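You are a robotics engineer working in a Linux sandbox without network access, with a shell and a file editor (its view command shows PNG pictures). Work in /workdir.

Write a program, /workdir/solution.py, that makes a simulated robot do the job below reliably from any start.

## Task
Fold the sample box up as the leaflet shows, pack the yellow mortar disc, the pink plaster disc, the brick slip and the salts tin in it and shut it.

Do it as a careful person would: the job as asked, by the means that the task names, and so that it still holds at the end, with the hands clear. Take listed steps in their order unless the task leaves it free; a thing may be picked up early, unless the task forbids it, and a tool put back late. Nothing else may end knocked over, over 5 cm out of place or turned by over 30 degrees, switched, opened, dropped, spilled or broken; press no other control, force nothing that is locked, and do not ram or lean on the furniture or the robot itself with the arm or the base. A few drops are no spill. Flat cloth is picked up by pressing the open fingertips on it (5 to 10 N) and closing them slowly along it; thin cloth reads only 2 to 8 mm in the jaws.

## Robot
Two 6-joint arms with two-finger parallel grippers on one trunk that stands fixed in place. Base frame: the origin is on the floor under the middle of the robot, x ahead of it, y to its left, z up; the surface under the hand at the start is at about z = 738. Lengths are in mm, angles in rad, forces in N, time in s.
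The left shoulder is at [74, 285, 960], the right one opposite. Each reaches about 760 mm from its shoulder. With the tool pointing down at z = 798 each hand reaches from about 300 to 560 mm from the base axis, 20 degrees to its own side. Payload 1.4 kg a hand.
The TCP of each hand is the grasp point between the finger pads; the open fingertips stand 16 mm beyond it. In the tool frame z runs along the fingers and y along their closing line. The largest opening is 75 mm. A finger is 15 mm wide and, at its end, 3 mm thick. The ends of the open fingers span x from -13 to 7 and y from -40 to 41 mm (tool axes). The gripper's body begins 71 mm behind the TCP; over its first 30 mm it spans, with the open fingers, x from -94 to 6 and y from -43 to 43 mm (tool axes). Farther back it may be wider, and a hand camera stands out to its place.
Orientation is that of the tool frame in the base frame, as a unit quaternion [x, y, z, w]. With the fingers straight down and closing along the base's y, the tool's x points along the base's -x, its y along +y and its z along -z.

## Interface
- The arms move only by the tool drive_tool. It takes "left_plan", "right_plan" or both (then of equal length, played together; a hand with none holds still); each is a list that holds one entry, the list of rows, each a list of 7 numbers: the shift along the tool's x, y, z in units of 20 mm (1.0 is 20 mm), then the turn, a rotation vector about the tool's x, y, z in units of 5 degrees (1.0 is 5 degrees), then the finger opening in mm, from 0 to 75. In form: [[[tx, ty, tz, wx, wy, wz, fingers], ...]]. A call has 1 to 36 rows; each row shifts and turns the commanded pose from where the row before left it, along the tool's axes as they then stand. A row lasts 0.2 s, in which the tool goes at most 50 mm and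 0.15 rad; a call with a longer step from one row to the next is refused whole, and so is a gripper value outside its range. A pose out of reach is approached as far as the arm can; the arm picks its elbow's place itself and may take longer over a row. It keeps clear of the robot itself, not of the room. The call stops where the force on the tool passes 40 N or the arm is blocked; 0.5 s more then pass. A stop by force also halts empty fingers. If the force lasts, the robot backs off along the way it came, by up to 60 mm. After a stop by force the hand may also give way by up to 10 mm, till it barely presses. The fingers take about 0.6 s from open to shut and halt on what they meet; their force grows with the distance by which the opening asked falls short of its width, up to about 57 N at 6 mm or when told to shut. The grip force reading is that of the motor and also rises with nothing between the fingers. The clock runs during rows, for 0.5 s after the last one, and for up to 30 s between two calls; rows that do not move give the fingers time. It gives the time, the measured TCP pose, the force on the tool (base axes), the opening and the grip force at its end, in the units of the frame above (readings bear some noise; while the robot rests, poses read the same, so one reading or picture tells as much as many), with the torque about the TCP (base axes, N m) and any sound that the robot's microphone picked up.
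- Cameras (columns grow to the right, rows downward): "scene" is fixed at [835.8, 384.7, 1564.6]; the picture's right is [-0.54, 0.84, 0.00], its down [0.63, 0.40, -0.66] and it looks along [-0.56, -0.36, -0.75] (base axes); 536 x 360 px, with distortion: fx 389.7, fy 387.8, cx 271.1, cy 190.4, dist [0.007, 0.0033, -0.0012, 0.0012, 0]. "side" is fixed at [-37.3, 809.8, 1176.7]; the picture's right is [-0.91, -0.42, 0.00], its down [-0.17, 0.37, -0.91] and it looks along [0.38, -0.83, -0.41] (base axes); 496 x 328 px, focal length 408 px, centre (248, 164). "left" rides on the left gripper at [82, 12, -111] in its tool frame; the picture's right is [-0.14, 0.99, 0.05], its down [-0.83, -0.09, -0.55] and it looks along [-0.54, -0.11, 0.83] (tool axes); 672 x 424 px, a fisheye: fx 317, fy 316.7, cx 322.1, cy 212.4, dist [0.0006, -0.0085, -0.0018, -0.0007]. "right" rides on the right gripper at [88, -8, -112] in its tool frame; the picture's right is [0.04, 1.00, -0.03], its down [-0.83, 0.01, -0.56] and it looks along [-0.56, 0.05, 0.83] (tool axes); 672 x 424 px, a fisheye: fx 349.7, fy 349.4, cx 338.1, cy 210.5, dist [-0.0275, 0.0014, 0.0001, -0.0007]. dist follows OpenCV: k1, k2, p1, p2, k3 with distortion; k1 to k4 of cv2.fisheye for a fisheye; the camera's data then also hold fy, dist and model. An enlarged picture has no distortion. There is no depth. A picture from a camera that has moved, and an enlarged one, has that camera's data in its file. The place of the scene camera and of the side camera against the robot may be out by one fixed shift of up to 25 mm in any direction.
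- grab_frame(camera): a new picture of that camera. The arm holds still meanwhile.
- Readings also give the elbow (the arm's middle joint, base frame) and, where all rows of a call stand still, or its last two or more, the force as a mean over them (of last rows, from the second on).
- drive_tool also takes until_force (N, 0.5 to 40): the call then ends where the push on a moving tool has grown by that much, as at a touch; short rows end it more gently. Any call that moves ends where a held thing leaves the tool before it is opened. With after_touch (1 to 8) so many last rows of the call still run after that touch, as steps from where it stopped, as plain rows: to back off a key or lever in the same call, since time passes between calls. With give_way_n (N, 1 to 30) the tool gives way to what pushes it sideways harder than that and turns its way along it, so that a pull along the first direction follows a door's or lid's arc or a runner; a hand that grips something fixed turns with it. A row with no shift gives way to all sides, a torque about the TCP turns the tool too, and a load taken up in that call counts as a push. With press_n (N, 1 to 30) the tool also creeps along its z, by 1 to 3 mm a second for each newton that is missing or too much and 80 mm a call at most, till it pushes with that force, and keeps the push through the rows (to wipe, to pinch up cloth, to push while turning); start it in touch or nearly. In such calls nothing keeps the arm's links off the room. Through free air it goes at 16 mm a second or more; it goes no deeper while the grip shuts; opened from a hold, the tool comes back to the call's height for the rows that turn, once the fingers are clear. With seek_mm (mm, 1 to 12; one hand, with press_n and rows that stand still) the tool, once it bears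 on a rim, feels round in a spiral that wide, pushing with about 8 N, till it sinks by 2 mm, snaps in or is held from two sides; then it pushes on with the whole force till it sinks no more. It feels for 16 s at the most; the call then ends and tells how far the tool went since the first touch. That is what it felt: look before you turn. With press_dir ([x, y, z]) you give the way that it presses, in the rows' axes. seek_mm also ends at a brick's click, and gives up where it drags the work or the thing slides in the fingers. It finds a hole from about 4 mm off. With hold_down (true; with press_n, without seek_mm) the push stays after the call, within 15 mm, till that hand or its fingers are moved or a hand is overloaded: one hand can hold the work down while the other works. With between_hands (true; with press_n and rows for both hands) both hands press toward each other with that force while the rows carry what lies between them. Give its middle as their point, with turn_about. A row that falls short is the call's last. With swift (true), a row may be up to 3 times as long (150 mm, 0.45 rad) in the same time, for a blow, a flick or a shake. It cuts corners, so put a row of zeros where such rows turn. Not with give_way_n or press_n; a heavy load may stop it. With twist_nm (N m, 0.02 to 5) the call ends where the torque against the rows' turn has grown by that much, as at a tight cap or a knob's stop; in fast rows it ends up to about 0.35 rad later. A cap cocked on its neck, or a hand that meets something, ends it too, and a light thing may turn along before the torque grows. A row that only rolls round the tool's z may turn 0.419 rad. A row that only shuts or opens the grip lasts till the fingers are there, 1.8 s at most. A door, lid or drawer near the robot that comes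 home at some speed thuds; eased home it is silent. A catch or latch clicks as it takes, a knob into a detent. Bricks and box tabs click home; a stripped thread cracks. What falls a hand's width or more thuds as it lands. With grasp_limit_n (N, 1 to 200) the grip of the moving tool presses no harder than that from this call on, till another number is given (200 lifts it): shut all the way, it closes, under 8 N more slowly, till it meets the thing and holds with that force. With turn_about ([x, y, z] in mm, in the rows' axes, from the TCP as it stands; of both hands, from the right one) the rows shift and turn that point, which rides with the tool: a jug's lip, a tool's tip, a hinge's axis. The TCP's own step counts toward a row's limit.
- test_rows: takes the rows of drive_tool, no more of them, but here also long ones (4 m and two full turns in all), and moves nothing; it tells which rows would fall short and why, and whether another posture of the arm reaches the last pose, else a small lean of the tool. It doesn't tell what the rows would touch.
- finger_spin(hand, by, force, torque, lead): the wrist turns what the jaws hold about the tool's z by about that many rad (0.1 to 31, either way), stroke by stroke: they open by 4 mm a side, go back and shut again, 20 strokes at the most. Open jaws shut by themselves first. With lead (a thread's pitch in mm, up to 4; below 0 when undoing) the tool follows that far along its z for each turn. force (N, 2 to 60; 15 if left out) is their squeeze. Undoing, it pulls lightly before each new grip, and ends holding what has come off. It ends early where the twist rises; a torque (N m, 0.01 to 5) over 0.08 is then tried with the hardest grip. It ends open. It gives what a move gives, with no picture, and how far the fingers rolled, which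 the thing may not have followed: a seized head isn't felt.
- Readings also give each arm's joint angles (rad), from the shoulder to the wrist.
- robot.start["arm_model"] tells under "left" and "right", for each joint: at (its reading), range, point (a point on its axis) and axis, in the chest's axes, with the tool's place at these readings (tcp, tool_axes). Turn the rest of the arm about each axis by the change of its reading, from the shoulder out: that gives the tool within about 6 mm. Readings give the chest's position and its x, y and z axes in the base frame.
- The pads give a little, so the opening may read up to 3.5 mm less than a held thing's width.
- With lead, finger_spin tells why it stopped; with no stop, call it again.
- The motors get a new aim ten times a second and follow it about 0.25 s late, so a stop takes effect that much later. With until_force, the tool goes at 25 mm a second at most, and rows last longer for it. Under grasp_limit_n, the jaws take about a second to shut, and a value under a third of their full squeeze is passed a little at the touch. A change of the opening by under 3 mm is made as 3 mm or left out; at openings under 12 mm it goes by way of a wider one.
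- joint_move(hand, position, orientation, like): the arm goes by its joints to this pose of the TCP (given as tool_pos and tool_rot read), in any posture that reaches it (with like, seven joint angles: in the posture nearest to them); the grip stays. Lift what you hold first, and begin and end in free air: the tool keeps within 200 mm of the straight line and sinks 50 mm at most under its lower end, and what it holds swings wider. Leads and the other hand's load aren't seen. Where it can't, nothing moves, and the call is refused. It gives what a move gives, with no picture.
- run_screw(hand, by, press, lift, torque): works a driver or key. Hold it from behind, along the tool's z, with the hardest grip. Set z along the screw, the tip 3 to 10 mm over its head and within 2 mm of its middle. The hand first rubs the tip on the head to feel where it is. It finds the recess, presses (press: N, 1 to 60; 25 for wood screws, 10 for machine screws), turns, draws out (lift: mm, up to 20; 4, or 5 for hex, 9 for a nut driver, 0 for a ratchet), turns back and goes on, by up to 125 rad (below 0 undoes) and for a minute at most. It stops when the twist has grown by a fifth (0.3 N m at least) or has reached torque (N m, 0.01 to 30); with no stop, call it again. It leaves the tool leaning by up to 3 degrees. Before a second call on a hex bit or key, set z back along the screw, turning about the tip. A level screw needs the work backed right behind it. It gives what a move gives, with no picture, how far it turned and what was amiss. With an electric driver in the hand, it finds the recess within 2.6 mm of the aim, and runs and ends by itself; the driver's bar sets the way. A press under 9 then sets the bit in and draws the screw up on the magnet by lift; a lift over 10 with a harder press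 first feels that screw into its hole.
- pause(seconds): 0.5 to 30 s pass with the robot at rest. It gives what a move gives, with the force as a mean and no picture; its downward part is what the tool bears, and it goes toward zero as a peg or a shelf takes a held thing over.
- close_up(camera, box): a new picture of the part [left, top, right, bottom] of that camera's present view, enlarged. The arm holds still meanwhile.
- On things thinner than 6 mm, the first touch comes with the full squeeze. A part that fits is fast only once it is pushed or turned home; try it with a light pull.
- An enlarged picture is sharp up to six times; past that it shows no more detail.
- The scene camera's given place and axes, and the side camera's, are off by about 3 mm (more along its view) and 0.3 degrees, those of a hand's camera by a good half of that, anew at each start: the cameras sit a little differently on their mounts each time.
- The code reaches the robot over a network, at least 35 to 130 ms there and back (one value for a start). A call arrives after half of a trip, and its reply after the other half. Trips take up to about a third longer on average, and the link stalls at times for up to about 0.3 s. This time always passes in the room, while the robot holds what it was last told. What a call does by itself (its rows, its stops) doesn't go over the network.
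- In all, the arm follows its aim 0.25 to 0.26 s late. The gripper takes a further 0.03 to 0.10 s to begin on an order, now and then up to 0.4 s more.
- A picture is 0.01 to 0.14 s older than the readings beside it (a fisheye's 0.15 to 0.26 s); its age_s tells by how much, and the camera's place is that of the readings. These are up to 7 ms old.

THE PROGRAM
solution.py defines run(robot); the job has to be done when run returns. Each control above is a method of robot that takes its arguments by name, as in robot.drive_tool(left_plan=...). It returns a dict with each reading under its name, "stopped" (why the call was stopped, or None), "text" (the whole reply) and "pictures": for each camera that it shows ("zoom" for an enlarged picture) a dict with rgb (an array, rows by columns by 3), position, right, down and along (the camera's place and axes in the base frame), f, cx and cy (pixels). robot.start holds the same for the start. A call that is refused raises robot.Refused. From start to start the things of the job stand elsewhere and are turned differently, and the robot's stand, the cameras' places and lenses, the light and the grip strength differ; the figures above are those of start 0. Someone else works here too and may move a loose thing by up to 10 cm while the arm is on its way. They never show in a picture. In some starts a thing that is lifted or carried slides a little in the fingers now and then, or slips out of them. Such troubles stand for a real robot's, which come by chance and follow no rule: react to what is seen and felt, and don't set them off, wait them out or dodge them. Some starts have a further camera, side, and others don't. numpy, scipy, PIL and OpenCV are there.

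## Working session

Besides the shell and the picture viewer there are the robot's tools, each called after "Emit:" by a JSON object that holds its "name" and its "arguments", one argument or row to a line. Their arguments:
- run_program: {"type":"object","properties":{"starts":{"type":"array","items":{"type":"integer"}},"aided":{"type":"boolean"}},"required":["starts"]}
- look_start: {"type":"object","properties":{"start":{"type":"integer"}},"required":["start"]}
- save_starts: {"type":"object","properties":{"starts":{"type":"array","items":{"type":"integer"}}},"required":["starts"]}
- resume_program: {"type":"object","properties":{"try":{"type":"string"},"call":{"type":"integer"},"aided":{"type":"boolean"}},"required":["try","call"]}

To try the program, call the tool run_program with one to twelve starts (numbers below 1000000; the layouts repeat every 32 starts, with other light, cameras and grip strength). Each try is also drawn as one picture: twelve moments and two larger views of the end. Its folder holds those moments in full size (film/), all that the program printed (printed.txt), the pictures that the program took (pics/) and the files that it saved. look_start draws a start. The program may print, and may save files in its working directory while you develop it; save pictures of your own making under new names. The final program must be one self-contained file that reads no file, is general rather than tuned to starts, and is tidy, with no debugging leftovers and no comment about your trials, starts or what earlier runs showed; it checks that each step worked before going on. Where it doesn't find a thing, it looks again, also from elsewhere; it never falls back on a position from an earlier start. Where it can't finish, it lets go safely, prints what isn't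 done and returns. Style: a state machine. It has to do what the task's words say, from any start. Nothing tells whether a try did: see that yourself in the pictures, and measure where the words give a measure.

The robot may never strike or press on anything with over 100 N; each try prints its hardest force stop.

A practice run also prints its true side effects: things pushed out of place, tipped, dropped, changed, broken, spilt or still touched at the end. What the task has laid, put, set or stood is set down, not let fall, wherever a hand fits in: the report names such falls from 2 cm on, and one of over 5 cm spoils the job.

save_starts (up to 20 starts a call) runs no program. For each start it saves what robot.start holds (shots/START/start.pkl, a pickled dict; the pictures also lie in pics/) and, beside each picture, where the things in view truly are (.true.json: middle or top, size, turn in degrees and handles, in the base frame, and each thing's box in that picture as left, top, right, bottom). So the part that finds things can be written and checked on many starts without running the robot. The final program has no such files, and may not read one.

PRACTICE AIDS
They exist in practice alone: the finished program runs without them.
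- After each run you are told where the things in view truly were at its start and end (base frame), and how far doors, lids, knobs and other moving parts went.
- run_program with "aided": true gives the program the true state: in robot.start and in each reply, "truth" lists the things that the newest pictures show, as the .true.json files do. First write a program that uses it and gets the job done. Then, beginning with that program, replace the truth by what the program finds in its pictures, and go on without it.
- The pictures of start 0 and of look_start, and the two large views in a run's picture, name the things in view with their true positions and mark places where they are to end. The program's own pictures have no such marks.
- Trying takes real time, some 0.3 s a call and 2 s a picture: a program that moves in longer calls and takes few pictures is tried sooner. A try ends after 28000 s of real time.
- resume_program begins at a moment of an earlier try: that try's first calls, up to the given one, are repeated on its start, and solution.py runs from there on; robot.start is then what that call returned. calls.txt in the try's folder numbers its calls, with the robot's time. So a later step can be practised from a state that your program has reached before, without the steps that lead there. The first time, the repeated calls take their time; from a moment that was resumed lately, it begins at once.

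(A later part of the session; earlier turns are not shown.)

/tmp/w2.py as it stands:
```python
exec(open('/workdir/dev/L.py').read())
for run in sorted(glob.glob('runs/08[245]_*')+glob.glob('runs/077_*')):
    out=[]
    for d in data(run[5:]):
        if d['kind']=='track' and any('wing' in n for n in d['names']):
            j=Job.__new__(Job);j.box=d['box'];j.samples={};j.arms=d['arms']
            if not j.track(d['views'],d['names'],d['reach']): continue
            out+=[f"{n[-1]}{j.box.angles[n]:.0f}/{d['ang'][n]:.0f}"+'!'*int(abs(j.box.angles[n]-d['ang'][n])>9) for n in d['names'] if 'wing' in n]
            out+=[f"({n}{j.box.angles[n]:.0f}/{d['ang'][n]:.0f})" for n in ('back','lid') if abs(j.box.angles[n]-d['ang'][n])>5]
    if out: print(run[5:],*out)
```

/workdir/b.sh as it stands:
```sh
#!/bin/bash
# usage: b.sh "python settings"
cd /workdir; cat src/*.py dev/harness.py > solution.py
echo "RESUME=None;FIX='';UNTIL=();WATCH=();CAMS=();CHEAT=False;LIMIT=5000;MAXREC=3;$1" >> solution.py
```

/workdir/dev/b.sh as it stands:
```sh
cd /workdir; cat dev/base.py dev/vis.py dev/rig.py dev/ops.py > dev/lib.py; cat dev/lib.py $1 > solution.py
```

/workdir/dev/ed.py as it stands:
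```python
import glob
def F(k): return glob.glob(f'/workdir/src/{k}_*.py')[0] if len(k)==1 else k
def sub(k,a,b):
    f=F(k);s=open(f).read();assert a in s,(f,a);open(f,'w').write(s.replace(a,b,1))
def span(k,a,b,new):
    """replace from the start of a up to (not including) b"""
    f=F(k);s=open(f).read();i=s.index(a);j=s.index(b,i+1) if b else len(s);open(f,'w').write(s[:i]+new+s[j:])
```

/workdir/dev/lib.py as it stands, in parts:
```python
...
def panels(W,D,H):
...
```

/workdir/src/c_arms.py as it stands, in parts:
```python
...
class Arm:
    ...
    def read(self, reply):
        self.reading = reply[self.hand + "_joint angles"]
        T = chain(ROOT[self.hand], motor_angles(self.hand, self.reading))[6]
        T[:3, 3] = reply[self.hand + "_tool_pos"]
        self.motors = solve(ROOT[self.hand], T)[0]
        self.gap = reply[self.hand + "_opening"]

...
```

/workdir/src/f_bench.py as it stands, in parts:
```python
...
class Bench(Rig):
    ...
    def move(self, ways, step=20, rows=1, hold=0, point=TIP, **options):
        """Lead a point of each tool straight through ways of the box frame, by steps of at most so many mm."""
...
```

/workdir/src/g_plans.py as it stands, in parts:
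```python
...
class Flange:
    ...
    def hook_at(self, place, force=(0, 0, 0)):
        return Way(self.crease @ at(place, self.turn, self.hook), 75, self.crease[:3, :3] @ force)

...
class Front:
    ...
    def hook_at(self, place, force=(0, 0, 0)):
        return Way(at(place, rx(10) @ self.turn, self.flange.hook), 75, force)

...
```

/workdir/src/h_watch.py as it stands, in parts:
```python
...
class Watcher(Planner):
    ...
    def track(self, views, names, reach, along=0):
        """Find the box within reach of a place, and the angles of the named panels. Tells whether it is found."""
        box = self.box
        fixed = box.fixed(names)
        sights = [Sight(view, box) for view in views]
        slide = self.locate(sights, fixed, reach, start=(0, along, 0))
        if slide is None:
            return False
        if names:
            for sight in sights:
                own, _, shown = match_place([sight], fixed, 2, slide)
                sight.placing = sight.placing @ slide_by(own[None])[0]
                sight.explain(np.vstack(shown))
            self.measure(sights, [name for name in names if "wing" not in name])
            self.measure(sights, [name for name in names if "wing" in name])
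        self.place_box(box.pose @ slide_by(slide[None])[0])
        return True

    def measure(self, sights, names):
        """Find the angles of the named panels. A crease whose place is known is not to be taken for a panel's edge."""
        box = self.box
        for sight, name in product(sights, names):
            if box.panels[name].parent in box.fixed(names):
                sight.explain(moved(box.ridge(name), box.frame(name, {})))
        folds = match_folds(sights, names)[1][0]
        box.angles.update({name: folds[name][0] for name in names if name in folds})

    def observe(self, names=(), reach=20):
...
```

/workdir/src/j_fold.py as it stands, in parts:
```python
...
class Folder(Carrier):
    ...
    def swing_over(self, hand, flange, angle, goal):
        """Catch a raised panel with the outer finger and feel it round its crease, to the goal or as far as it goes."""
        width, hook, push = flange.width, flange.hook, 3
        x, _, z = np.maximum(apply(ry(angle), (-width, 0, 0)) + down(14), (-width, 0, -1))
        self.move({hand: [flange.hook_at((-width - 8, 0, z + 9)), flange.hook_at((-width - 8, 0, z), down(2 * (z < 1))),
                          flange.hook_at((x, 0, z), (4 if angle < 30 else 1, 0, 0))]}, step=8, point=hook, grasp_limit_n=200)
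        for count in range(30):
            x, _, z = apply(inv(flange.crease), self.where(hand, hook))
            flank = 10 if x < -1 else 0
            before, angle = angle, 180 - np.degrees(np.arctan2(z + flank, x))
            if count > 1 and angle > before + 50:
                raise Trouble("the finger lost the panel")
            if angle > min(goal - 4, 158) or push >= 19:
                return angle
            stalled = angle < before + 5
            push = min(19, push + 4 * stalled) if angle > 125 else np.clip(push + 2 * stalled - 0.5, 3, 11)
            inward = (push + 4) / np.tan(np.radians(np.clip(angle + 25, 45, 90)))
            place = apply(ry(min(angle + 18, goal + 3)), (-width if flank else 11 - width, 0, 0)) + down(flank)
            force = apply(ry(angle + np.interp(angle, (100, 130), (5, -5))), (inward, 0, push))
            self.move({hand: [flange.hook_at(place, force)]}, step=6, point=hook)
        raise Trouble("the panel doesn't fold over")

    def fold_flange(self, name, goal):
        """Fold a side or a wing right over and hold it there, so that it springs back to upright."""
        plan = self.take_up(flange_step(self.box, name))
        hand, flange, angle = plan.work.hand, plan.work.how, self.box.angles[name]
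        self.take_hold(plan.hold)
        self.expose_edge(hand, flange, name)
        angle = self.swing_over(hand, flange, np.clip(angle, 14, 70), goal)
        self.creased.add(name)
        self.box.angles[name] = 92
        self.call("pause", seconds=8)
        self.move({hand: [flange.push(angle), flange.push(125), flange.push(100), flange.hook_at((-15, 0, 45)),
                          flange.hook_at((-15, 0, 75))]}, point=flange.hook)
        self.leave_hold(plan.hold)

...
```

```bash
cd /workdir; python3 - <<'E'
exec(open('/workdir/dev/ed.py').read())
sub('h','''            self.measure(sights, [name for name in names if "wing" not in name])
            self.measure(sights, [name for name in names if "wing" in name])
''','''            wings = [name for name in names if "wing" in name]
            box.angles.update({name: angle for name, angle in self.measure(sights, names).items() if name not in wings})
            box.angles.update(self.measure(sights, wings))
''')
sub('h','''        """Find the angles of the named panels. A crease''','''        """The angles of the named panels. A crease''')
sub('h','''        box.angles.update({name: folds[name][0] for name in names if name in folds})
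''','''        return {name: folds[name][0] for name in names if name in folds}
''')
E
python3 /tmp/w2.py | grep -E '!|\(' ; for s in 24 27 43 48 42; do echo == $s; awk '/=== wings/{c++} c>=1' runs/085_start$s/log.txt | grep -E "swing_over|fold_flange|!!|take_hold\+5" | grep -B1 -A1 -E "wingR" | head -17 | cut -c1-100; done
```

```text
077_start13 L104/100 (lid-6/-1) R14/0! (lid-6/-1) R14/0! (lid-6/-1) R16/0! (lid-6/-1) R16/0! (lid-6/-1) R16/0! (lid-6/-1) R18/0! (lid-6/-1) R18/0! (lid-6/-1)
077_start16 L102/100 R114/41!
082_start26 R104/103 (back6/1) (lid-8/-1) L98/99
085_start24 R80/77 (back10/4) (lid-8/-1) R102/100 L104/103
085_start27 L102/99 (back10/1) (lid-12/-1) R72/74 (back8/1) (lid-10/-1) R90/94
== 24
395  take_hold+5 r[-45 149   3] e[ 0 -1 -1] o0  tilt3
410  swing_over+4 l[141 252   3] e[-2  1  4] o75 wingR=24 tilt3
411  swing_over+19 l[122 251  25] e[-14   0  11] o75 wingR=62 tilt3
412  swing_over+19 l[103 252  30] e[-8  1 -2] o75 wingR=88 tilt3
413  swing_over+19 l[ 96 251  31] e[ 6  0 -2] o75 wingR=102 tilt3
414  swing_over+19 l[ 96 251  30] e[10  1  0] o75  tilt3
415  swing_over+19 l[ 89 251  28] e[ 4  0 -2] o75 wingR=115 tilt3
416  swing_over+19 l[ 85 251  28] e[5 0 1] o75 wingR=124 tilt3
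417  swing_over+19 l[ 84 251  26] e[8 0 3] o75 wingR=127 tilt3
418  swing_over+19 l[ 77 251  24] e[2 0 2] o75 wingR=140 tilt3
419  swing_over+19 l[ 62 252  13] e[-9  1 -1] o75 wingR=165 tilt3
421  fold_flange+10 l[112 250  74] e[-3 -1 -1] o75 wingR=77 tilt3
436  take_hold+5 r[-46 148   3] e[-1 -2 -1] o0  tilt5
438  swing_over+4 l[107 253  25] e[-9  2 -1] o75 wingR=83 tilt5
439  swing_over+19 l[ 85 253  30] e[-10   2  -3] o75 wingR=120 tilt5
440  swing_over+19 l[ 72 253  22] e[-5  2 -1] o75 wingR=147 tilt5
441  swing_over+19 l[ 67 253  11] e[-3  2  0] o75 wingR=166 tilt5
== 27
442  take_hold+5 r[-14 162   1] e[-4  0 -3] o0 
450  swing_over+4 l[133 282   1] e[-2  3  2] o75 wingR=19
451  swing_over+19 l[126 283  15] e[-4  3  3] o75 wingR=41
452  swing_over+19 l[120 283  21] e[ 3  3 -4] o75 wingR=52
453  swing_over+19 l[115 283  25] e[ 5  3 -4] o75 wingR=61
454  swing_over+19 l[111 283  27] e[ 7  3 -4] o75 wingR=68
455  swing_over+19 l[106 283  28] e[ 7  3 -3] o75 wingR=75
456  swing_over+19 l[102 283  29] e[ 8  3 -2] o75 wingR=81
457  swing_over+19 l[ 98 283  30] e[ 9  3 -1] o75 wingR=87
458  swing_over+19 l[ 96 283  30] e[10  3  0] o75 wingR=91
459  swing_over+19 l[ 95 283  30] e[9 3 1] o75 
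460  swing_over+19 l[ 93 283  30] e[7 3 2] o75 wingR=96
461  swing_over+19 l[ 78 282  25] e[-7  3 -1] o75 wingR=128
462  swing_over+19 l[ 54 283   8] e[-19   3  -7] o75 wingR=172
464  fold_flange+10 l[110 279  73] e[-1  0 -2] o75 wingR=74
479  take_hold+5 r[-13 161   1] e[-3 -1 -2] o0 
481  swing_over+4 l[104 284  19] e[-6  5 -4] o75 wingR=79
== 43
384  swing_over+4 l[136 256   0] e[-6  3  2] o75 
385  swing_over+19 l[112 256  18] e[-24   3   6] o75 wingR=69
386  swing_over+19 l[ 98 256  29] e[-6  3 -5] o75 wingR=89
387  swing_over+19 l[ 92 256  29] e[ 5  3 -4] o75 wingR=99
388  swing_over+19 l[ 91 256  29] e[10  3 -2] o75 wingR=101
389  swing_over+19 l[ 84 256  27] e[ 4  3 -3] o75 wingR=114
390  swing_over+19 l[ 81 256  25] e[7 3 0] o75 wingR=123
391  swing_over+19 l[ 80 256  25] e[9 3 2] o75 wingR=125
392  swing_over+19 l[ 34 263  11] e[-36   9  -5] o75 
394  fold_flange+10 l[111 251  74] e[-2 -1 -2] o75 wingR=70 tilt3
409  take_hold+5 r[-13 153   0] e[-3  1 -5] o0 back=4 tilt4
411  swing_over+4 l[108 255  27] e[-6  3 -2] o75 wingR=79 tilt4
412  swing_over+19 l[ 81 258  32] e[-15   5  -2] o75 wingR=120 tilt4
413  swing_over+19 l[ 65 257  20] e[-8  5 -3] o75 wingR=151 tilt4
414  swing_over+19 l[ 61 257   7] e[-3  5  0] o75 wingR=172 tilt4
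416  fold_flange+10 l[112 254  72] e[-1  1 -3] o75 wingR=103 tilt4
443  take_hold+5 r[-19 152   0] e[-4  0 -5] o0  tilt4
== 48
447  take_hold+5 r[-14 153   2] e[-4  2 -3] o0  tilt3
462  swing_over+4 l[137 252   1] e[-5  3  2] o75 wingR=37 tilt3
463  swing_over+19 l[103 253  12] e[-32   3   1] o75 wingR=84 tilt3
464  swing_over+19 l[ 99 252  29] e[ 4  2 -8] o75 lid=5 wingR=91 tilt3
465  swing_over+19 l[ 98 251  28] e[13  2 -7] o75 wingR=94 tilt3
466  swing_over+19 l[ 96 252  28] e[ 9  3 -7] o75 wingR=98 tilt3
467  swing_over+19 l[ 81 253  24] e[-4  4 -8] o75 lid=0 wingR=124 tilt3
468  swing_over+19 l[ 23 261   4] e[-46  11 -11] o75 wingR=89 tilt3
!! While folding the wings: the finger lost the panel
485  take_hold+5 r[-13 151   2] e[-3  0 -2] o0  tilt5
487  swing_over+4 l[104 253  23] e[-9  3 -5] o75 wingR=84 tilt5
488  swing_over+19 l[ 84 253  31] e[-8  3 -4] o75 wingR=117 tilt5
489  swing_over+19 l[ 71 253  23] e[-3  3 -3] o75 wingR=141 tilt5
490  swing_over+19 l[ 65 252  13] e[-1  2 -1] o75 wingR=160 tilt5
492  fold_flange+10 l[110 250  69] e[-2  1 -5] o75 wingR=93 tilt5
519  take_hold+5 r[-19 152   2] e[-4  2 -3] o0  tilt6
--
== 42
569  take_hold+5 r[-15 157  -1] e[-5  0 -5] o0  tilt4
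571  swing_over+4 l[113 266  20] e[-1  2 -1] o75 wingR=57 tilt4
572  swing_over+19 l[ 92 267  28] e[-12   3  -2] o75 wingR=86 tilt4
573  swing_over+19 l[ 83 267  28] e[ 4  3 -5] o75 wingR=102 tilt4
574  swing_over+19 l[ 82 267  28] e[ 9  3 -2] o75 wingR=104 tilt4
575  swing_over+19 l[ 73 267  25] e[ 2  3 -4] o75 wingR=122 tilt4
576  swing_over+19 l[ 67 267  20] e[ 4  3 -2] o75 wingR=135 tilt4
577  swing_over+19 l[ 61 267  13] e[ 3  3 -2] o75 wingR=153 tilt4
578  swing_over+19 l[ 58 267   5] e[ 2  3 -3] o75 wingR=171 tilt4
580  fold_flange+10 l[102 266  72] e[ 0  2 -4] o75 wingR=102 tilt4
607  take_hold+5 r[  6 157  -2] e[-4  1 -6] o0  box[3. 1. 0.] tilt4
--
629  fold_flange+10 l[-104  264   72] e[-1  0 -3] o75 wingL=100 box[3. 1. 0.] tilt4
!! 755 done real=1542 {'e front wall': 2, 'recovering': 2, 'ng the wingR': 2, 'packing': 6}
```

```bash
cd /workdir; python3 - <<'E'
exec(open('/workdir/dev/ed.py').read())
sub('j','''        self.move({hand: [flange.push(angle), flange.push(125), flange.push(100), flange.hook_at((-15, 0, 45)),
                          flange.hook_at((-15, 0, 75))]}, point=flange.hook)''',
'''        self.move({hand: [flange.push(angle), flange.push(135), flange.hook_at((20, 0, flange.width - 5)),
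                          flange.hook_at((20, 0, 75))]}, point=flange.hook)''')
sub('j','''        width, hook, push = flange.width, flange.hook, 3
''','''        width, hook = flange.width, flange.hook
        push = least = 3 if angle < 60 else 0
''')
sub('j','''np.clip(push + 2 * stalled - 0.5, 3, 11)''','''np.clip(push + 2 * stalled - 0.5, least, 11)''')
sub('j','''            if count > 1 and angle > before + 50:''','''            if (count > 1 and angle > before + 50) or (x > 0 and np.hypot(x, z) > width + 4):''')
E
cat src/f_bench.py; grep -n -B3 -A6 '!!' runs/085_start48/log.txt | head -30 | cut -c1-200;  grep -n -B6 -A6 '!!' runs/085_start23/log.txt | head -40 | cut -c1-250; sed -n 84,97p runs/085_start45/log.txt | cut -c1-200
```

```text
# --------------------------------------------------------------------------
# Moving among the things
# --------------------------------------------------------------------------

Way = namedtuple("Way", "pose opening force", defaults=(None, (0, 0, 0)))


def rest_pose(hand, outward=0.0):
    return ROOT[hand] @ rz(SIDE[hand] * outward) @ at((230, 0, 0), tool(0))


class Bench(Rig):
    """The arms, together with what is known of the things around them."""

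    def __init__(self, robot):
        super().__init__(robot)
        self.box = None
        self.table = None
        self.samples = {}
        self.setbacks = 0
        self.random = np.random.default_rng(0)

    def whim(self, count=None):
        """Random costs that grow with each setback in a row, so that a way that fails isn't chosen over and over."""
        return self.random.uniform(0, 1.5 * max(0, self.setbacks - 1), count)

    def leeway(self, X, radii, trunk_margin=0):
        """The gap between balls and what no step may touch: the trunk and what stands on the table."""
        gap = np.minimum(*(block_distance(X, low, high) for low, high in TRUNK)) - trunk_margin
        if self.table:
            gap = np.minimum(gap, self.table.room(X))
        return (gap - radii).min(-1)

    def distance(self, X, skip=()):
        """How far points are from the card and from the samples."""
        gaps = [sample.distance(X) for sample in self.samples.values()]
        return np.min(gaps + [self.box.distance(apply(inv(self.box.pose), X), skip=skip)], 0)

    def clearance(self, hand, q, opening, alone=False, fingers=0):
        """The gap between an arm, in each of the given postures, and everything else.

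        The other arm may be left out, and the fingers may come so much nearer to what they reach down to.
        """
        X, radii = arm_balls(self.arms[hand].root, q, opening)
        gap = X[..., 2] - TABLE_HEIGHT - 60
        if self.box:
            gap = np.minimum(X[..., 2] - self.table.z + fingers * (np.arange(len(radii)) < FINGER_BALLS),
                             self.distance(X, self.box.flat() if fingers else ()))
        gap = np.minimum((gap - radii).min(-1), self.leeway(X, radii, 10))
        return gap if alone else np.minimum(gap, ball_gap((X, radii), self.arms[OTHER[hand]].balls()) - 3)

    def is_packed(self, name):
        """Whether a sample lies between the box's walls."""
        if name not in self.samples or "front" not in self.box.walls():
            return False
        return (abs(apply(inv(self.box.pose), self.samples[name].pose[:3, 3])[:2]) < (self.box.a, self.box.b - 15)).all()

    def place_box(self, pose):
        """Note a new place of the box, and so of what lies in it."""
        for name in filter(self.is_packed, TINTS):
            self.samples[name] = self.samples[name]._replace(pose=pose @ inv(self.box.pose) @ self.samples[name].pose)
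        self.box.pose = pose

    @contextmanager
    def without(self, name):
        """For a while, a sample doesn't count as being in the way."""
        sample = self.samples.pop(name)
        try:
            yield
        finally:
            self.samples[name] = sample

    def route(self, hand, goal, opening):
        """Postures that lead clear of everything from the present one to the goal."""
        arm = self.arms[hand]

        def gap(q):
            return np.min([self.clearance(hand, q, o) for o in {arm.opening, opening}], 0)

        def tips(q):
            return apply(chain(arm.root, q)[6], TIP)

        def needed(q):
            away = norm(tips(q)[:, None] - tips(ends), axis=-1) + abs(q[:, None] - ends).max(-1)
            return np.minimum(14, (end_gaps - 2 + 0.08 * away).min(1))

        def steps(a, b):
            return np.linspace(a, b, int((abs(b - a) / (4, 3, 3, 6, 6, 8)).max()) + 2)[1:]

        ends = np.array([arm.aim, goal])
        end_gaps, nodes, known = gap(ends), ends, {}
        for spread in (0, 8, 15, 25, 40):
            if spread:
                raised = [tr(0, 0, z) @ T for T in chain(arm.root, ends)[6] for z in (4 * spread, 6 * spread)]
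                more = solve(arm.root, np.array(raised + [rest_pose(hand)]))[0]
                mixed = self.random.dirichlet([0.3] * len(more), 50) @ more + self.random.normal(0, spread, (50, 6))
                more = np.clip(np.vstack([more, mixed]), LOW + 8, HIGH - 8)
                nodes = np.vstack([nodes, more[gap(more) > needed(more)]])
            cost = norm((nodes[:, None] - nodes) * (2, 2, 2, 1, 1, 0.5), axis=-1) + 5
            for _ in range(80):
                before = dijkstra(cost, indices=1, return_predecessors=True)[1]
                if before[0] < 0:
                    break
                legs, i = [], 0
                while i != 1:
                    legs.append((i, before[i]))
                    i = before[i]
                for i, j in legs:
                    if (i, j) not in known:
                        q = steps(nodes[i], nodes[j])
                        known[i, j] = (gap(q) > needed(q)).all()
                    if not known[i, j]:
                        cost[i, j] = cost[j, i] = np.inf
                if all(known[leg] for leg in legs):
                    return np.vstack([steps(nodes[i], nodes[j]) for i, j in legs])
        raise Trouble(f"the {hand} hand finds no clear way")

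    def travel(self, hand, pose, opening=None):
        """Go through free air to a pose of the base frame."""
        arm = self.arms[hand]
        opening = arm.opening if opening is None else opening
        self.regain(hand)
        goal, margin = arm.reach(pose)
        if margin < -1:
            raise Trouble(f"the {hand} hand can't reach its place")
        joints = self.route(hand, goal, opening)
        self.play({hand: Track(joints, np.full(len(joints), opening), np.zeros_like(joints))})

    def torque(self, hand, q, force, point=TIP):
        frames = chain(self.arms[hand].root, q)
        return (levers(frames, apply(frames[6], point)) @ force[..., None])[..., 0]

    def move(self, ways, step=20, rows=1, hold=0, point=TIP, **options):
        """Lead a point of each tool straight through ways of the box frame, by steps of at most so many mm."""
        last = {hand: Way(self.aimed(hand), self.arms[hand].opening, self.arms[hand].force) for hand in ways}
        paths = {hand: [] for hand in ways}
        for k in range(max(map(len, ways.values()))):
            goals = {hand: ways[hand][min(k, len(ways[hand]) - 1)] for hand in ways}
            count = rows
            for hand, goal in goals.items():
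                change = inv(last[hand].pose) @ goal.pose
                count = max(count, norm(change[:3, 3]) / step, norm(turn_of(change)) / min(6, step / 2),
                            norm(np.subtract(goal.force, last[hand].force)) / 4)
            shares = np.linspace(0, 1, int(count + 0.9) + 1)[1:]
            for hand, goal in goals.items():
                goal = goal._replace(opening=last[hand].opening) if goal.opening is None else goal
                paths[hand] += [Way(T, goal.opening, t * np.array(goal.force) + (1 - t) * np.array(last[hand].force))
                                for T, t in zip(between(last[hand].pose, goal.pose, shares, point), shares)]
                last[hand] = goal
        tracks = {}
        for hand, path in paths.items():
            poses, openings, forces = map(np.array, zip(*path, *path[-1:] * hold))
            joints, margin = solve(self.arms[hand].root, self.box.pose @ poses)
            if margin.min() < -6:
                raise Trouble(f"the {hand} hand can't follow its way")
            tracks[hand] = Track(joints, openings, self.torque(hand, joints, forces @ self.box.pose[:3, :3].T, point))
            self.arms[hand].force = forces[-1]
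        self.play(tracks, **options)

    def rise(self, hand):
        """Take the force off and lift the fingers straight up, above the walls or as far as the arm reaches."""
        here = self.aimed(hand)
        top = max(self.box.H + 25, apply(here, TIP)[2] + 40)
        poses = between(here, raised(here, top), np.linspace(0, 1, 5))
        margins = self.arms[hand].reach(self.box.pose @ poses)[1]
        self.move({hand: [Way(here)] + [Way(T) for T, margin in zip(poses[1:], margins[1:]) if margin > -1]})

    def let_go(self, hand):
        """Give up whatever a hand presses or holds, and lift it."""
        arm = self.arms[hand]
        if self.box:
            opening = min(75, arm.gap + 15) if arm.gap > arm.opening + 1 else arm.opening
            with suppress(Trouble):
                self.move({hand: [Way(inv(self.box.pose) @ arm.pose(), opening)]}, hold=2, grasp_limit_n=200)
                self.rise(hand)

    def aimed(self, hand):
        """The pose in the box frame that a hand was last sent to."""
        return inv(self.box.pose) @ chain(self.arms[hand].root, self.arms[hand].aim)[6]

    def where(self, hand, point=TIP):
        """Where in the box frame a point of the tool has got to."""
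        return apply(inv(self.box.pose) @ self.arms[hand].pose(), point)


45-134  transfer+2 r[  -1 -260    1] e[ 0 -3 -1] o62  box[-5. -0.  0.]
46-135  transfer+3 r[  -1 -260   -1] e[ 1 -4 -3] o45  box[-5. -0.  0.]
47-136  transfer+7 r[  18 -278   28] e[0 0 0] o25  box[-5. -0.  0.]
48:!! While folding the sides: stopped in row 5 (right hand): the held thing left the tool; the commanded pose is now the measured one
49-136 === recover t=328 real=384
50-137  let_go+6 l[-153  -19  214] e[0 0 0] o75  box[-5. -0.  0.]
51-138  rise+6 l[-154  -19  253] e[-1  0  0] o75  box[-5. -0.  0.]
52-139  let_go+6 r[  20 -278   21] e[1 0 0] o0  box[-5. -0.  0.]
53-140  rise+6 r[  20 -277   77] e[ 1  1 -1] o0  box[-5. -0.  0.]
54-149 track [416. 222.] -38 q0.40/311 feL:-6/-40 sideR:2(49) feR:0/-0(16) beR:0(10) | 
--
265-466  swing_over+19 l[ 96 252  28] e[ 9  3 -7] o75 wingR=98 tilt3
266-467  swing_over+19 l[ 81 253  24] e[-4  4 -8] o75 lid=0 wingR=124 tilt3
267-468  swing_over+19 l[ 23 261   4] e[-46  11 -11] o75 wingR=89 tilt3
268:!! While folding the wings: the finger lost the panel
269-468 === recover t=1024 real=1153
270-469  let_go+6 l[-21 261   8] e[-7  0 -2] o75 wingR=81 tilt3
271-470  rise+6 l[-16 258  76] e[-2 -2 -2] o75  tilt3
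272-471  let_go+6 r[-12 153   6] e[3 0 3] o0 back=4 tilt4
273-472  rise+6 r[-15 152  79] e[ 0 -1  0] o0 
274-479 track [473. -21.] 12 q0.27/480 back:4/4(92) lid:0/-1(75) wingR:82/81(18) | 
--
414-681 === shut t=1463 real=1580
415-681 === finish t=1463 real=1580
416-683 END {'feL': 90, 'top': 80, 'inner': 99, 'front': 90, 'sideL': 91, 'feR': 90, 'beL': 90, 'sideR': 91, 'back': 88, 'beR': 90, 'wingL': 97, 'lid': 95, 'flap': 85, 'wingR': 93}
417:!! 683 done real=1584 {'ng the sideR': 2, 'recovering': 2, 'ng the wingR': 2, 'cing the box': 2, 'packing': 5}
45-123 === sides t=247 real=217
46-123 plan 0.4 left [415. 150.] 0 MOVE 20s
47-127 samples yello [225. -45.]/[225. -47.]
48-128  transfer+2 r[-211 -178    8] e[-1  0  0] o62 
49-129  transfer+3 r[-211 -178    8] e[0 0 0] o45 
50-131  transfer+7 r[  42 -576   30] e[0 0 0] o45 
51:!! While folding the sides: stopped in row 11 (right hand): the arm was blocked; the commanded pose is now the measured one
52-131 === recover t=293 real=269
53-132  let_go+6 l[-170  169  223] e[0 0 0] o74 
54-133  rise+6 l[-170  170  262] e[ 0  1 -1] o74 
55-134  let_go+6 r[  44 -572   24] e[0 0 0] o60 
56-135  rise+6 r[  43 -572   75] e[-1  0 -2] o60 
57-144 track [448. 117.] -5 q0.53/449 sideR:2(45) feR:2(11) beR:2(9) | 
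--
360-569  rise+6 l[  0 -20  88] e[ 0  4 -3] o0  box[ 1. -4. -1.]
361-574 track [ 472. -129.] -1 q0.35/334 back:88/88(45) lid:94/94(41) flap:84/86(22) beL:98/90 wingR:130/102(-7) | beL=90
362-574 samples yello None/[417. -73.] pink  None/[ 527. -179.] brick None/[525. -86.] salts None/[ 418. -172.]
363-574 === shut t=1199 real=1216
364-574 === finish t=1199 real=1216
365-576 END {'feL': 90, 'sideL': 91, 'front': 90, 'beL': 90, 'top': 80, 'inner': 99, 'back': 88, 'feR': 90, 'sideR': 91, 'wingL': 100, 'lid': 94, 'flap': 86, 'wingR': 102, 'beR': 90}
366:!! 576 done real=1220 {'ng the sideR': 2, 'packing': 5}
197 === sides t=405 real=410
197 plan 0.1 left [400. 100.] 0 MOVE 31s
202 glance [-0.  0.  1.] q0.38 
203  take_hold+3 l[-99   0  20] e[-3  0 -3] o2 sideL=90 box[-5.  2. -0.]
204  slide+5 l[-130  -59   20] e[ 1 -1 -3] o2  box[-37. -34.  13.]
205  slide+7 l[-130  -59   20] e[ 1 -1 -3] o30  box[-37. -34.  13.]
206  rise+6 l[-131  -60   74] e[ 1 -2 -2] o30  box[-37. -34.  13.]
211 track [401. 100.] 0 q0.54/371 sideL:90/90(53) | 
211 plan 1.7 left [401. 100.] 0 here 1s
216 glance [-11.  -7.  -6.] q0.15 
!! While folding the sides: the box isn't where it was
216 === recover t=470 real=486
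217  let_go+6 l[116  17  52] e[-3  0 -8] o70 
218  rise+6 l[119  16  87] e[ 0 -2 -3] o70 
```

```bash
cd /workdir; ./b.sh "MAXREC=10;LIMIT=4000"; df -h /workdir | tail -1
```

```text
/dev/vda        252G  6.3G   75G   8% /
```

Emit:
{"name": "run_program", "arguments": {
  "starts": [34,35,41,77,46,49,52,61,32,33],
  "aided": true
}}

```text
start 34: the program ran to its end; ended at 1298 s after 611 calls; force stops 0; side effects: none; picture: runs/086_start34/film.png
truly, at the start (base frame, mm): sample box middle [398.0, 148.0, 740.0], turned -1.0 degrees; yellow mortar disc middle [419.0, -169.0, 747.0], turned 104.0 degrees; sample box inside top [398.0, 149.0, 741.0], turned -1.0 degrees; pink plaster disc middle [603.0, -43.0, 747.0], turned 130.0 degrees; brick slip middle [482.0, -92.0, 747.0], turned -38.0 degrees; salts tin middle [546.0, -139.0, 748.0], turned -129.0 degrees; sample box left side middle [280.0, 149.0, 740.0], turned to 0.0 degrees (shut 90.0, open 0.0); sample box inner wall middle [397.0, -31.0, 740.0], turned to -0.0 degrees (shut 90.0, open 0.0); sample box back wall middle [400.0, 269.0, 740.0], turned to -0.0 degrees (shut 90.0, open 0.0); sample box wall top middle [397.0, -3.0, 740.0], turned to -0.0 degrees (shut 90.0, open 0.0); sample box left back ear middle [281.0, 270.0, 740.0], turned to 0.0 degrees (shut 90.0, open 0.0); sample box left front ear middle [279.0, 29.0, 740.0], turned to -0.0 degrees (shut 90.0, open 0.0); sample box front wall middle [397.0, 26.0, 740.0], turned to -0.0 degrees (shut 90.0, open 0.0); sample box right side middle [517.0, 147.0, 740.0], turned to 0.0 degrees (shut 90.0, open 0.0); sample box right back ear middle [518.0, 267.0, 740.0], turned to 0.0 degrees (shut 90.0, open 0.0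); sample box right front ear middle [516.0, 26.0, 740.0], turned to -0.0 degrees (shut 90.0, open 0.0)
truly, at the end (base frame, mm): sample box middle [441.0, -109.0, 740.0], turned 2.0 degrees; yellow mortar disc middle [481.0, -152.0, 750.0], turned 91.0 degrees; sample box inside top [440.0, -107.0, 741.0], turned 2.0 degrees; pink plaster disc middle [389.0, -54.0, 750.0], turned -152.0 degrees; brick slip middle [483.0, -61.0, 750.0], turned -88.0 degrees; salts tin middle [396.0, -157.0, 751.0], turned -171.0 degrees; sample box wall top middle [444.0, -201.0, 792.0], turned to 80.8 degrees (shut 90.0, open 0.0); sample box front wall middle [444.0, -205.0, 766.0], turned to 89.5 degrees (shut 90.0, open 0.0); sample box inner wall middle [444.0, -198.0, 767.0], turned to 98.3 degrees (shut 90.0, open 0.0); sample box lid flap middle [444.0, -193.0, 763.0], turned to 85.4 degrees (shut 90.0, open 0.0); sample box left side middle [348.0, -113.0, 766.0], turned to 89.6 degrees (shut 90.0, open 0.0); sample box left lid wing middle [354.0, -108.0, 768.0], turned to 95.0 degrees (shut 90.0, open 0.0); sample box lid middle [440.0, -102.0, 788.0], turned to 94.4 degrees (shut 90.0, open 0.0); sample box left back ear middle [373.0, -19.0, 766.0], turned to 89.6 degrees (shut 90.0, open 0.0); sample box right lid wing middle [528.0, -102.0, 768.0], turned to 92.9 degrees (shut 90.0, open 0.0); sample box right side middle [533.0, -106.0, 766.0], turned to 90.4 degrees (shut 90.0, open 0.0)
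truly, parts that move: sample box left side turns from 90 (shut) to 0 (open) degrees: 0 at the start, 0 to 160.5 on the way, 89.6 at the end; sample box inner wall turns from 90 (shut) to 0 (open) degrees: -0 at the start, -0 to 111.4 on the way, 98.3 at the end; sample box back wall turns from 90 (shut) to 0 (open) degrees: -0 at the start, -0.3 to 90.6 on the way, 87.7 at the end; sample box wall top turns from 90 (shut) to 0 (open) degrees: -0 at the start, -0.2 to 97.8 on the way, 80.8 at the end; sample box left back ear turns from 90 (shut) to 0 (open) degrees: 0 at the start, -76.4 to 172 on the way, 89.6 at the end; sample box left front ear turns from 90 (shut) to 0 (open) degrees: -0 at the start, -77.6 to 172 on the way, 89.6 at the end; sample box front wall turns from 90 (shut) to 0 (open) degrees: -0 at the start, -0.1 to 90.7 on the way, 89.5 at the end; sample box right side turns from 90 (shut) to 0 (open) degrees: 0 at the start, 0 to 160.2 on the way, 90.4 at the end
611 done real=1340 {'packing': 5}

start 35: the program ran to its end; ended at 1507 s after 735 calls; force stops 2, the hardest at 40 N; side effects: none; picture: runs/086_start35/film.png
truly, at the start (base frame, mm): sample box middle [276.0, 236.0, 734.0], turned 19.0 degrees; yellow mortar disc middle [409.0, -129.0, 742.0], turned 162.0 degrees; sample box inside top [276.0, 238.0, 736.0], turned 19.0 degrees; pink plaster disc middle [309.0, -147.0, 742.0], turned -144.0 degrees; brick slip middle [426.0, 38.0, 743.0], turned -173.0 degrees; salts tin middle [481.0, -83.0, 742.0], turned 80.0 degrees; sample box inner wall middle [333.0, 68.0, 734.0], turned to 0.0 degrees (shut 90.0, open 0.0); sample box front wall middle [315.0, 121.0, 734.0], turned to -0.0 degrees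 (shut 90.0, open 0.0); sample box wall top middle [324.0, 94.0, 734.0], turned to -0.0 degrees (shut 90.0, open 0.0); sample box left front ear middle [197.0, 79.0, 734.0], turned to -0.0 degrees (shut 90.0, open 0.0); sample box right front ear middle [434.0, 159.0, 734.0], turned to -0.0 degrees (shut 90.0, open 0.0); sample box left side middle [158.0, 196.0, 734.0], turned to 0.0 degrees (shut 90.0, open 0.0); sample box right side middle [395.0, 276.0, 734.0], turned to 0.0 degrees (shut 90.0, open 0.0); sample box back wall middle [237.0, 351.0, 734.0], turned to -0.0 degrees (shut 90.0, open 0.0); sample box left back ear middle [119.0, 310.0, 734.0], turned to 0.0 degrees (shut 90.0, open 0.0); sample box right back ear middle [356.0, 390.0, 734.0], turned to 0.0 degrees (shut 90.0, open 0.0)
truly, at the end (base frame, mm): sample box middle [450.0, -129.0, 734.0], turned 9.0 degrees; yellow mortar disc middle [388.0, -86.0, 745.0], turned 173.0 degrees; sample box inside top [449.0, -127.0, 736.0], turned 9.0 degrees; pink plaster disc middle [504.0, -166.0, 745.0], turned -150.0 degrees; brick slip middle [407.0, -174.0, 746.0], turned 98.0 degrees; salts tin middle [486.0, -62.0, 745.0], turned 73.0 degrees; sample box wall top middle [464.0, -221.0, 784.0], turned to 81.6 degrees (shut 90.0, open 0.0); sample box left side middle [350.0, -144.0, 759.0], turned to 89.6 degrees (shut 90.0, open 0.0); sample box left lid wing middle [357.0, -139.0, 761.0], turned to 97.7 degrees (shut 90.0, open 0.0); sample box front wall middle [464.0, -225.0, 759.0], turned to 89.5 degrees (shut 90.0, open 0.0); sample box inner wall middle [463.0, -218.0, 760.0], turned to 97.5 degrees (shut 90.0, open 0.0); sample box lid flap middle [462.0, -213.0, 757.0], turned to 85.4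 degrees (shut 90.0, open 0.0); sample box lid middle [449.0, -122.0, 780.0], turned to 94.4 degrees (shut 90.0, open 0.0); sample box left back ear middle [364.0, -48.0, 759.0], turned to 90.0 degrees (shut 90.0, open 0.0); sample box back wall middle [435.0, -33.0, 759.0], turned to 87.7 degrees (shut 90.0, open 0.0); sample box right lid wing middle [540.0, -111.0, 761.0], turned to 102.1 degrees (shut 90.0, open 0.0)
truly, parts that move: sample box inner wall turns from 90 (shut) to 0 (open) degrees: 0 at the start, 0 to 110.3 on the way, 97.5 at the end; sample box front wall turns from 90 (shut) to 0 (open) degrees: -0 at the start, -0.1 to 90.7 on the way, 89.5 at the end; sample box wall top turns from 90 (shut) to 0 (open) degrees: -0 at the start, -0.4 to 98.4 on the way, 81.6 at the end; sample box left front ear turns from 90 (shut) to 0 (open) degrees: -0 at the start, -76.2 to 172 on the way, 89.6 at the end; sample box right front ear turns from 90 (shut) to 0 (open) degrees: -0 at the start, -78.6 to 172 on the way, 89.6 at the end; sample box left side turns from 90 (shut) to 0 (open) degrees: 0 at the start, 0 to 160.6 on the way, 89.6 at the end; sample box right side turns from 90 (shut) to 0 (open) degrees: 0 at the start, 0 to 160.8 on the way, 91.5 at the end; sample box back wall turns from 90 (shut) to 0 (open) degrees: -0 at the start, -0.4 to 90.7 on the way, 87.7 at the end
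While folding the sides: stopped in row 2 (right hand): the force on the tool passed its limit at 40 N (the readings are from after the stop); the commanded pose is now the measured one
While locking the front wall: stopped in row 6 (left hand): the force on the tool passed its limit at 40 N (the readings are from after the stop); the commanded pose is now the measured one
735 done real=1611 {'ng the sideR': 2, 'recovering': 2, 'e front wall': 2, 'cing the box': 2, 'packing': 5}

start 41: the program ran to its end; ended at 1151 s after 564 calls; force stops 1, the hardest at 40 N; side effects: none; picture: runs/086_start41/film.png
truly, at the start (base frame, mm): sample box middle [485.0, -46.0, 750.0], turned 9.0 degrees; yellow mortar disc middle [432.0, -298.0, 758.0], turned -17.0 degrees; sample box inside top [485.0, -45.0, 752.0], turned 9.0 degrees; pink plaster disc middle [287.0, -111.0, 758.0], turned 149.0 degrees; brick slip middle [341.0, -335.0, 759.0], turned 45.0 degrees; salts tin middle [347.0, -221.0, 758.0], turned 52.0 degrees; sample box left back ear middle [349.0, 47.0, 750.0], turned to 0.0 degrees (shut 90.0, open 0.0); sample box left side middle [366.0, -64.0, 750.0], turned to 0.0 degrees (shut 90.0, open 0.0); sample box left lid wing middle [343.0, 159.0, 750.0], turned to 0.0 degrees (shut 90.0, open 0.0); sample box left front ear middle [383.0, -175.0, 750.0], turned to -0.0 degrees (shut 90.0, open 0.0); sample box back wall middle [468.0, 65.0, 750.0], turned to -0.0 degrees (shut 90.0, open 0.0); sample box lid middle [452.0, 172.0, 750.0], turned to 0.0 degrees (shut 90.0, open 0.0); sample box inner wall middle [511.0, -215.0, 750.0], turned to -0.0 degrees (shut 90.0, open 0.0); sample box wall top middle [506.0, -187.0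, 750.0], turned to -0.0 degrees (shut 90.0, open 0.0); sample box front wall middle [502.0, -158.0, 750.0], turned to -0.0 degrees (shut 90.0, open 0.0); sample box lid flap middle [437.0, 273.0, 750.0], turned to 0.0 degrees (shut 90.0, open 0.0)
truly, at the end (base frame, mm): sample box middle [463.0, -118.0, 750.0], turned 0.0 degrees; yellow mortar disc middle [420.0, -72.0, 761.0], turned -16.0 degrees; sample box inside top [463.0, -116.0, 752.0], turned 0.0 degrees; sample box wall top middle [462.0, -201.0, 803.0], turned to 88.5 degrees (shut 90.0, open 0.0); sample box front wall middle [462.0, -205.0, 777.0], turned to 89.5 degrees (shut 90.0, open 0.0); sample box left side middle [369.0, -117.0, 777.0], turned to 90.4 degrees (shut 90.0, open 0.0); sample box inner wall middle [462.0, -198.0, 777.0], turned to 90.7 degrees (shut 90.0, open 0.0); sample box left lid wing middle [377.0, -113.0, 779.0], turned to 102.0 degrees (shut 90.0, open 0.0); sample box lid flap middle [462.0, -193.0, 774.0], turned to 85.2 degrees (shut 90.0, open 0.0); sample box lid middle [463.0, -111.0, 799.0], turned to 94.6 degrees (shut 90.0, open 0.0); sample box left back ear middle [398.0, -34.0, 776.0], turned to 89.5 degrees (shut 90.0, open 0.0); sample box back wall middle [463.0, -30.0, 777.0], turned to 87.7 degrees (shut 90.0, open 0.0); sample box right lid wing middle [553.0, -114.0, 779.0], turned to 89.7 degrees (shut 90.0, open 0.0); sample box right side middle [557.0, -118.0, 777.0], turned to 91.4 degrees (shut 90.0, open 0.0); sample box right back ear middle [528.0, -35.0, 776.0], turned to 90.4 degrees (shut 90.0, open 0.0)
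truly, parts that move: sample box left back ear turns from 90 (shut) to 0 (open) degrees: 0 at the start, -56.6 to 158.9 on the way, 89.5 at the end; sample box left side turns from 90 (shut) to 0 (open) degrees: 0 at the start, 0 to 154 on the way, 90.4 at the end; sample box left lid wing turns from 90 (shut) to 0 (open) degrees: 0 at the start, 0 to 172 on the way, 102 at the end; sample box left front ear turns from 90 (shut) to 0 (open) degrees: -0 at the start, -49.5 to 172 on the way, 89.6 at the end; sample box back wall turns from 90 (shut) to 0 (open) degrees: -0 at the start, -0.2 to 90.5 on the way, 87.7 at the end; sample box lid turns from 90 (shut) to 0 (open) degrees: 0 at the start, -1.6 to 94.6 on the way, 94.6 at the end; sample box inner wall turns from 90 (shut) to 0 (open) degrees: -0 at the start, -0 to 110 on the way, 90.7 at the end; sample box wall top turns from 90 (shut) to 0 (open) degrees: -0 at the start, -0.4 to 98.1 on the way, 88.5 at the end
While folding the sides: stopped in row 2 (right hand): the force on the tool passed its limit at 40 N (the readings are from after the stop); the commanded pose is now the measured one
564 done real=1135 {'ng the sideL': 2, 'packing': 5}

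start 77: the program ran to its end; ended at 1376 s after 666 calls; force stops 1, the hardest at 40 N; side effects: none; picture: runs/086_start77/film.png
truly, at the start (base frame, mm): sample box middle [388.0, 280.0, 731.0], turned -10.0 degrees; yellow mortar disc middle [323.0, 11.0, 738.0], turned -59.0 degrees; sample box inside top [389.0, 282.0, 733.0], turned -10.0 degrees; pink plaster disc middle [340.0, -96.0, 738.0], turned 103.0 degrees; brick slip middle [441.0, -4.0, 740.0], turned 42.0 degrees; salts tin middle [544.0, -35.0, 739.0], turned -122.0 degrees; sample box front wall middle [369.0, 169.0, 731.0], turned to -0.0 degrees (shut 90.0, open 0.0); sample box wall top middle [364.0, 141.0, 731.0], turned to -0.0 degrees (shut 90.0, open 0.0); sample box left front ear middle [249.0, 190.0, 731.0], turned to -0.0 degrees (shut 90.0, open 0.0); sample box inner wall middle [359.0, 113.0, 731.0], turned to -0.0 degrees (shut 90.0, open 0.0); sample box left side middle [268.0, 302.0, 731.0], turned to 0.0 degrees (shut 90.0, open 0.0); sample box right front ear middle [488.0, 147.0, 731.0], turned to -0.0 degrees (shut 90.0, open 0.0); sample box right side middle [508.0, 259.0, 731.0], turned to 0.0 degrees (shut 90.0, open 0.0); sample box back wall middle [408.0, 392.0, 731.0], turned to -0.0 degrees (shut 90.0, open 0.0); sample box left back ear middle [288.0, 412.0, 731.0], turned to 0.0 degrees (shut 90.0, open 0.0); sample box right back ear middle [528.0, 370.0, 731.0], turned to 0.0 degrees (shut 90.0, open 0.0)
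truly, at the end (base frame, mm): sample box middle [480.0, -51.0, 731.0], turned 11.0 degrees; yellow mortar disc middle [534.0, -79.0, 741.0], turned -94.0 degrees; pink plaster disc middle [427.0, -17.0, 741.0], turned 98.0 degrees; brick slip middle [515.0, -10.0, 743.0], turned -79.0 degrees; salts tin middle [438.0, -100.0, 742.0], turned 23.0 degrees; sample box wall top middle [496.0, -134.0, 783.0], turned to 82.9 degrees (shut 90.0, open 0.0); sample box left side middle [386.0, -69.0, 757.0], turned to 90.9 degrees (shut 90.0, open 0.0); sample box left lid wing middle [392.0, -63.0, 759.0], turned to 99.3 degrees (shut 90.0, open 0.0); sample box front wall middle [497.0, -137.0, 757.0], turned to 89.5 degrees (shut 90.0, open 0.0); sample box inner wall middle [496.0, -130.0, 758.0], turned to 96.2 degrees (shut 90.0, open 0.0); sample box lid flap middle [495.0, -126.0, 755.0], turned to 85.2 degrees (shut 90.0, open 0.0); sample box lid middle [479.0, -44.0, 779.0], turned to 94.6 degrees (shut 90.0, open 0.0); sample box left back ear middle [398.0, 19.0, 756.0], turned to 89.5 degrees (shut 90.0, open 0.0); sample box back wall middle [463.0, 36.0, 757.0], turned to 87.7 degrees (shut 90.0, open 0.0); sample box right back ear middle [530.0, 45.0, 756.0], turned to 89.5 degrees (shut 90.0, open 0.0); sample box right lid wing middle [565.0, -30.0, 760.0], turned to 102.1 degrees (shut 90.0, open 0.0)
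truly, parts that move: sample box front wall turns from 90 (shut) to 0 (open) degrees: -0 at the start, -0.1 to 90.8 on the way, 89.5 at the end; sample box wall top turns from 90 (shut) to 0 (open) degrees: -0 at the start, -1.1 to 97.9 on the way, 82.9 at the end; sample box left front ear turns from 90 (shut) to 0 (open) degrees: -0 at the start, -72.8 to 172 on the way, 89.6 at the end; sample box inner wall turns from 90 (shut) to 0 (open) degrees: -0 at the start, -0 to 110.5 on the way, 96.2 at the end; sample box left side turns from 90 (shut) to 0 (open) degrees: 0 at the start, 0 to 158.9 on the way, 90.9 at the end; sample box right front ear turns from 90 (shut) to 0 (open) degrees: -0 at the start, -78.9 to 172 on the way, 89.6 at the end; sample box right side turns from 90 (shut) to 0 (open) degrees: 0 at the start, 0 to 160.9 on the way, 91.5 at the end; sample box back wall turns from 90 (shut) to 0 (open) degrees: -0 at the start, -0.1 to 90.5 on the way, 87.7 at the end
While folding the sides: the box isn't where it was
While folding the sides: stopped in row 1 (left hand): the force on the tool passed its limit at 40 N (the readings are from after the stop); the commanded pose is now the measured one
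666 done real=1487 {'ng the sideR': 3, 'recovering': 2, 'packing': 5}

start 46: the program ran to its end; ended at 1157 s after 595 calls; force stops 0; side effects: none; picture: runs/086_start46/film.png
truly, at the start (base frame, mm): sample box middle [530.0, 278.0, 739.0], turned 51.0 degrees; yellow mortar disc middle [547.0, -6.0, 747.0], turned -93.0 degrees; sample box inside top [529.0, 279.0, 740.0], turned 51.0 degrees; pink plaster disc middle [451.0, -127.0, 747.0], turned -64.0 degrees; brick slip middle [642.0, -121.0, 747.0], turned -8.0 degrees; salts tin middle [555.0, -326.0, 747.0], turned -88.0 degrees; sample box left back ear middle [362.0, 268.0, 739.0], turned to 0.0 degrees (shut 90.0, open 0.0); sample box left side middle [459.0, 190.0, 739.0], turned to 0.0 degrees (shut 90.0, open 0.0); sample box left lid wing middle [272.0, 353.0, 739.0], turned to 0.0 degrees (shut 90.0, open 0.0); sample box back wall middle [433.0, 357.0, 739.0], turned to -0.0 degrees (shut 90.0, open 0.0); sample box left front ear middle [555.0, 113.0, 739.0], turned to -0.0 degrees (shut 90.0, open 0.0); sample box lid middle [339.0, 432.0, 739.0], turned to -0.0 degrees (shut 90.0, open 0.0); sample box front wall middle [628.0, 200.0, 739.0], turned to -0.0 degrees (shut 90.0, open 0.0); sample box wall top middle [651.0, 182.0, 739.0], turned to -0.0 degrees (shut 90.0, open 0.0); sample box right back ear middle [504.0, 445.0, 739.0], turned to 0.0 degrees (shut 90.0, open 0.0); sample box right side middle [601.0, 367.0, 739.0], turned to -0.0 degrees (shut 90.0, open 0.0)
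truly, at the end (base frame, mm): sample box middle [524.0, -55.0, 739.0], turned 7.0 degrees; sample box inside top [524.0, -53.0, 740.0], turned 7.0 degrees; brick slip middle [566.0, -88.0, 750.0], turned 97.0 degrees; salts tin middle [552.0, 9.0, 750.0], turned -51.0 degrees; sample box left front ear middle [476.0, -158.0, 764.0], turned to 89.6 degrees (shut 90.0, open 0.0); sample box wall top middle [536.0, -150.0, 791.0], turned to 80.5 degrees (shut 90.0, open 0.0); sample box left side middle [437.0, -66.0, 765.0], turned to 90.6 degrees (shut 90.0, open 0.0); sample box left lid wing middle [444.0, -61.0, 767.0], turned to 98.6 degrees (shut 90.0, open 0.0); sample box front wall middle [536.0, -153.0, 765.0], turned to 89.5 degrees (shut 90.0, open 0.0); sample box inner wall middle [535.0, -146.0, 766.0], turned to 98.6 degrees (shut 90.0, open 0.0); sample box lid flap middle [535.0, -142.0, 762.0], turned to 85.5 degrees (shut 90.0, open 0.0); sample box left back ear middle [454.0, 33.0, 764.0], turned to 89.8 degrees (shut 90.0, open 0.0); sample box lid middle [523.0, -48.0, 787.0], turned to 94.3 degrees (shut 90.0, open 0.0); sample box back wall middle [511.0, 45.0, 765.0], turned to 87.7 degrees (shut 90.0, open 0.0); sample box right back ear middle [570.0, 48.0, 764.0], turned to 89.6 degrees (shut 90.0, open 0.0); sample box right lid wing middle [601.0, -41.0, 767.0], turned to 102.1 degrees (shut 90.0, open 0.0)
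truly, parts that move: sample box left back ear turns from 90 (shut) to 0 (open) degrees: 0 at the start, -77.2 to 172 on the way, 89.8 at the end; sample box left side turns from 90 (shut) to 0 (open) degrees: 0 at the start, 0 to 160.4 on the way, 90.6 at the end; sample box left lid wing turns from 90 (shut) to 0 (open) degrees: 0 at the start, 0 to 165.6 on the way, 98.6 at the end; sample box back wall turns from 90 (shut) to 0 (open) degrees: -0 at the start, -0.3 to 90.6 on the way, 87.7 at the end; sample box left front ear turns from 90 (shut) to 0 (open) degrees: -0 at the start, -77.4 to 172 on the way, 89.6 at the end; sample box lid turns from 90 (shut) to 0 (open) degrees: -0 at the start, -2.1 to 94.3 on the way, 94.3 at the end; sample box front wall turns from 90 (shut) to 0 (open) degrees: -0 at the start, -0.1 to 90.7 on the way, 89.5 at the end; sample box wall top turns from 90 (shut) to 0 (open) degrees: -0 at the start, -1.3 to 97.7 on the way, 80.5 at the end
595 done real=1135 {'packing': 5}

start 49: the program ran to its end; ended at 1352 s after 635 calls; force stops 1, the hardest at 40 N; side effects: none; picture: runs/086_start49/film.png
truly, at the start (base frame, mm): sample box middle [538.0, -62.0, 746.0], turned 33.0 degrees; yellow mortar disc middle [669.0, -315.0, 753.0], turned 82.0 degrees; sample box inside top [537.0, -61.0, 747.0], turned 33.0 degrees; pink plaster disc middle [286.0, -341.0, 753.0], turned -72.0 degrees; brick slip middle [437.0, -296.0, 753.0], turned 19.0 degrees; salts tin middle [344.0, -265.0, 753.0], turned 160.0 degrees; sample box left lid wing middle [319.0, 62.0, 746.0], turned to 0.0 degrees (shut 90.0, open 0.0); sample box left back ear middle [372.0, -39.0, 746.0], turned to 0.0 degrees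 (shut 90.0, open 0.0); sample box lid middle [418.0, 122.0, 746.0], turned to 0.0 degrees (shut 90.0, open 0.0); sample box left side middle [432.0, -131.0, 746.0], turned to 0.0 degrees (shut 90.0, open 0.0); sample box back wall middle [476.0, 32.0, 746.0], turned to -0.0 degrees (shut 90.0, open 0.0); sample box lid flap middle [362.0, 208.0, 746.0], turned to -0.0 degrees (shut 90.0, open 0.0); sample box left front ear middle [492.0, -223.0, 746.0], turned to -0.0 degrees (shut 90.0, open 0.0); sample box right lid wing middle [513.0, 188.0, 746.0], turned to 0.0 degrees (shut 90.0, open 0.0); sample box right back ear middle [583.0, 99.0, 746.0], turned to 0.0 degrees (shut 90.0, open 0.0); sample box front wall middle [599.0, -156.0, 746.0], turned to -0.0 degrees (shut 90.0, open 0.0)
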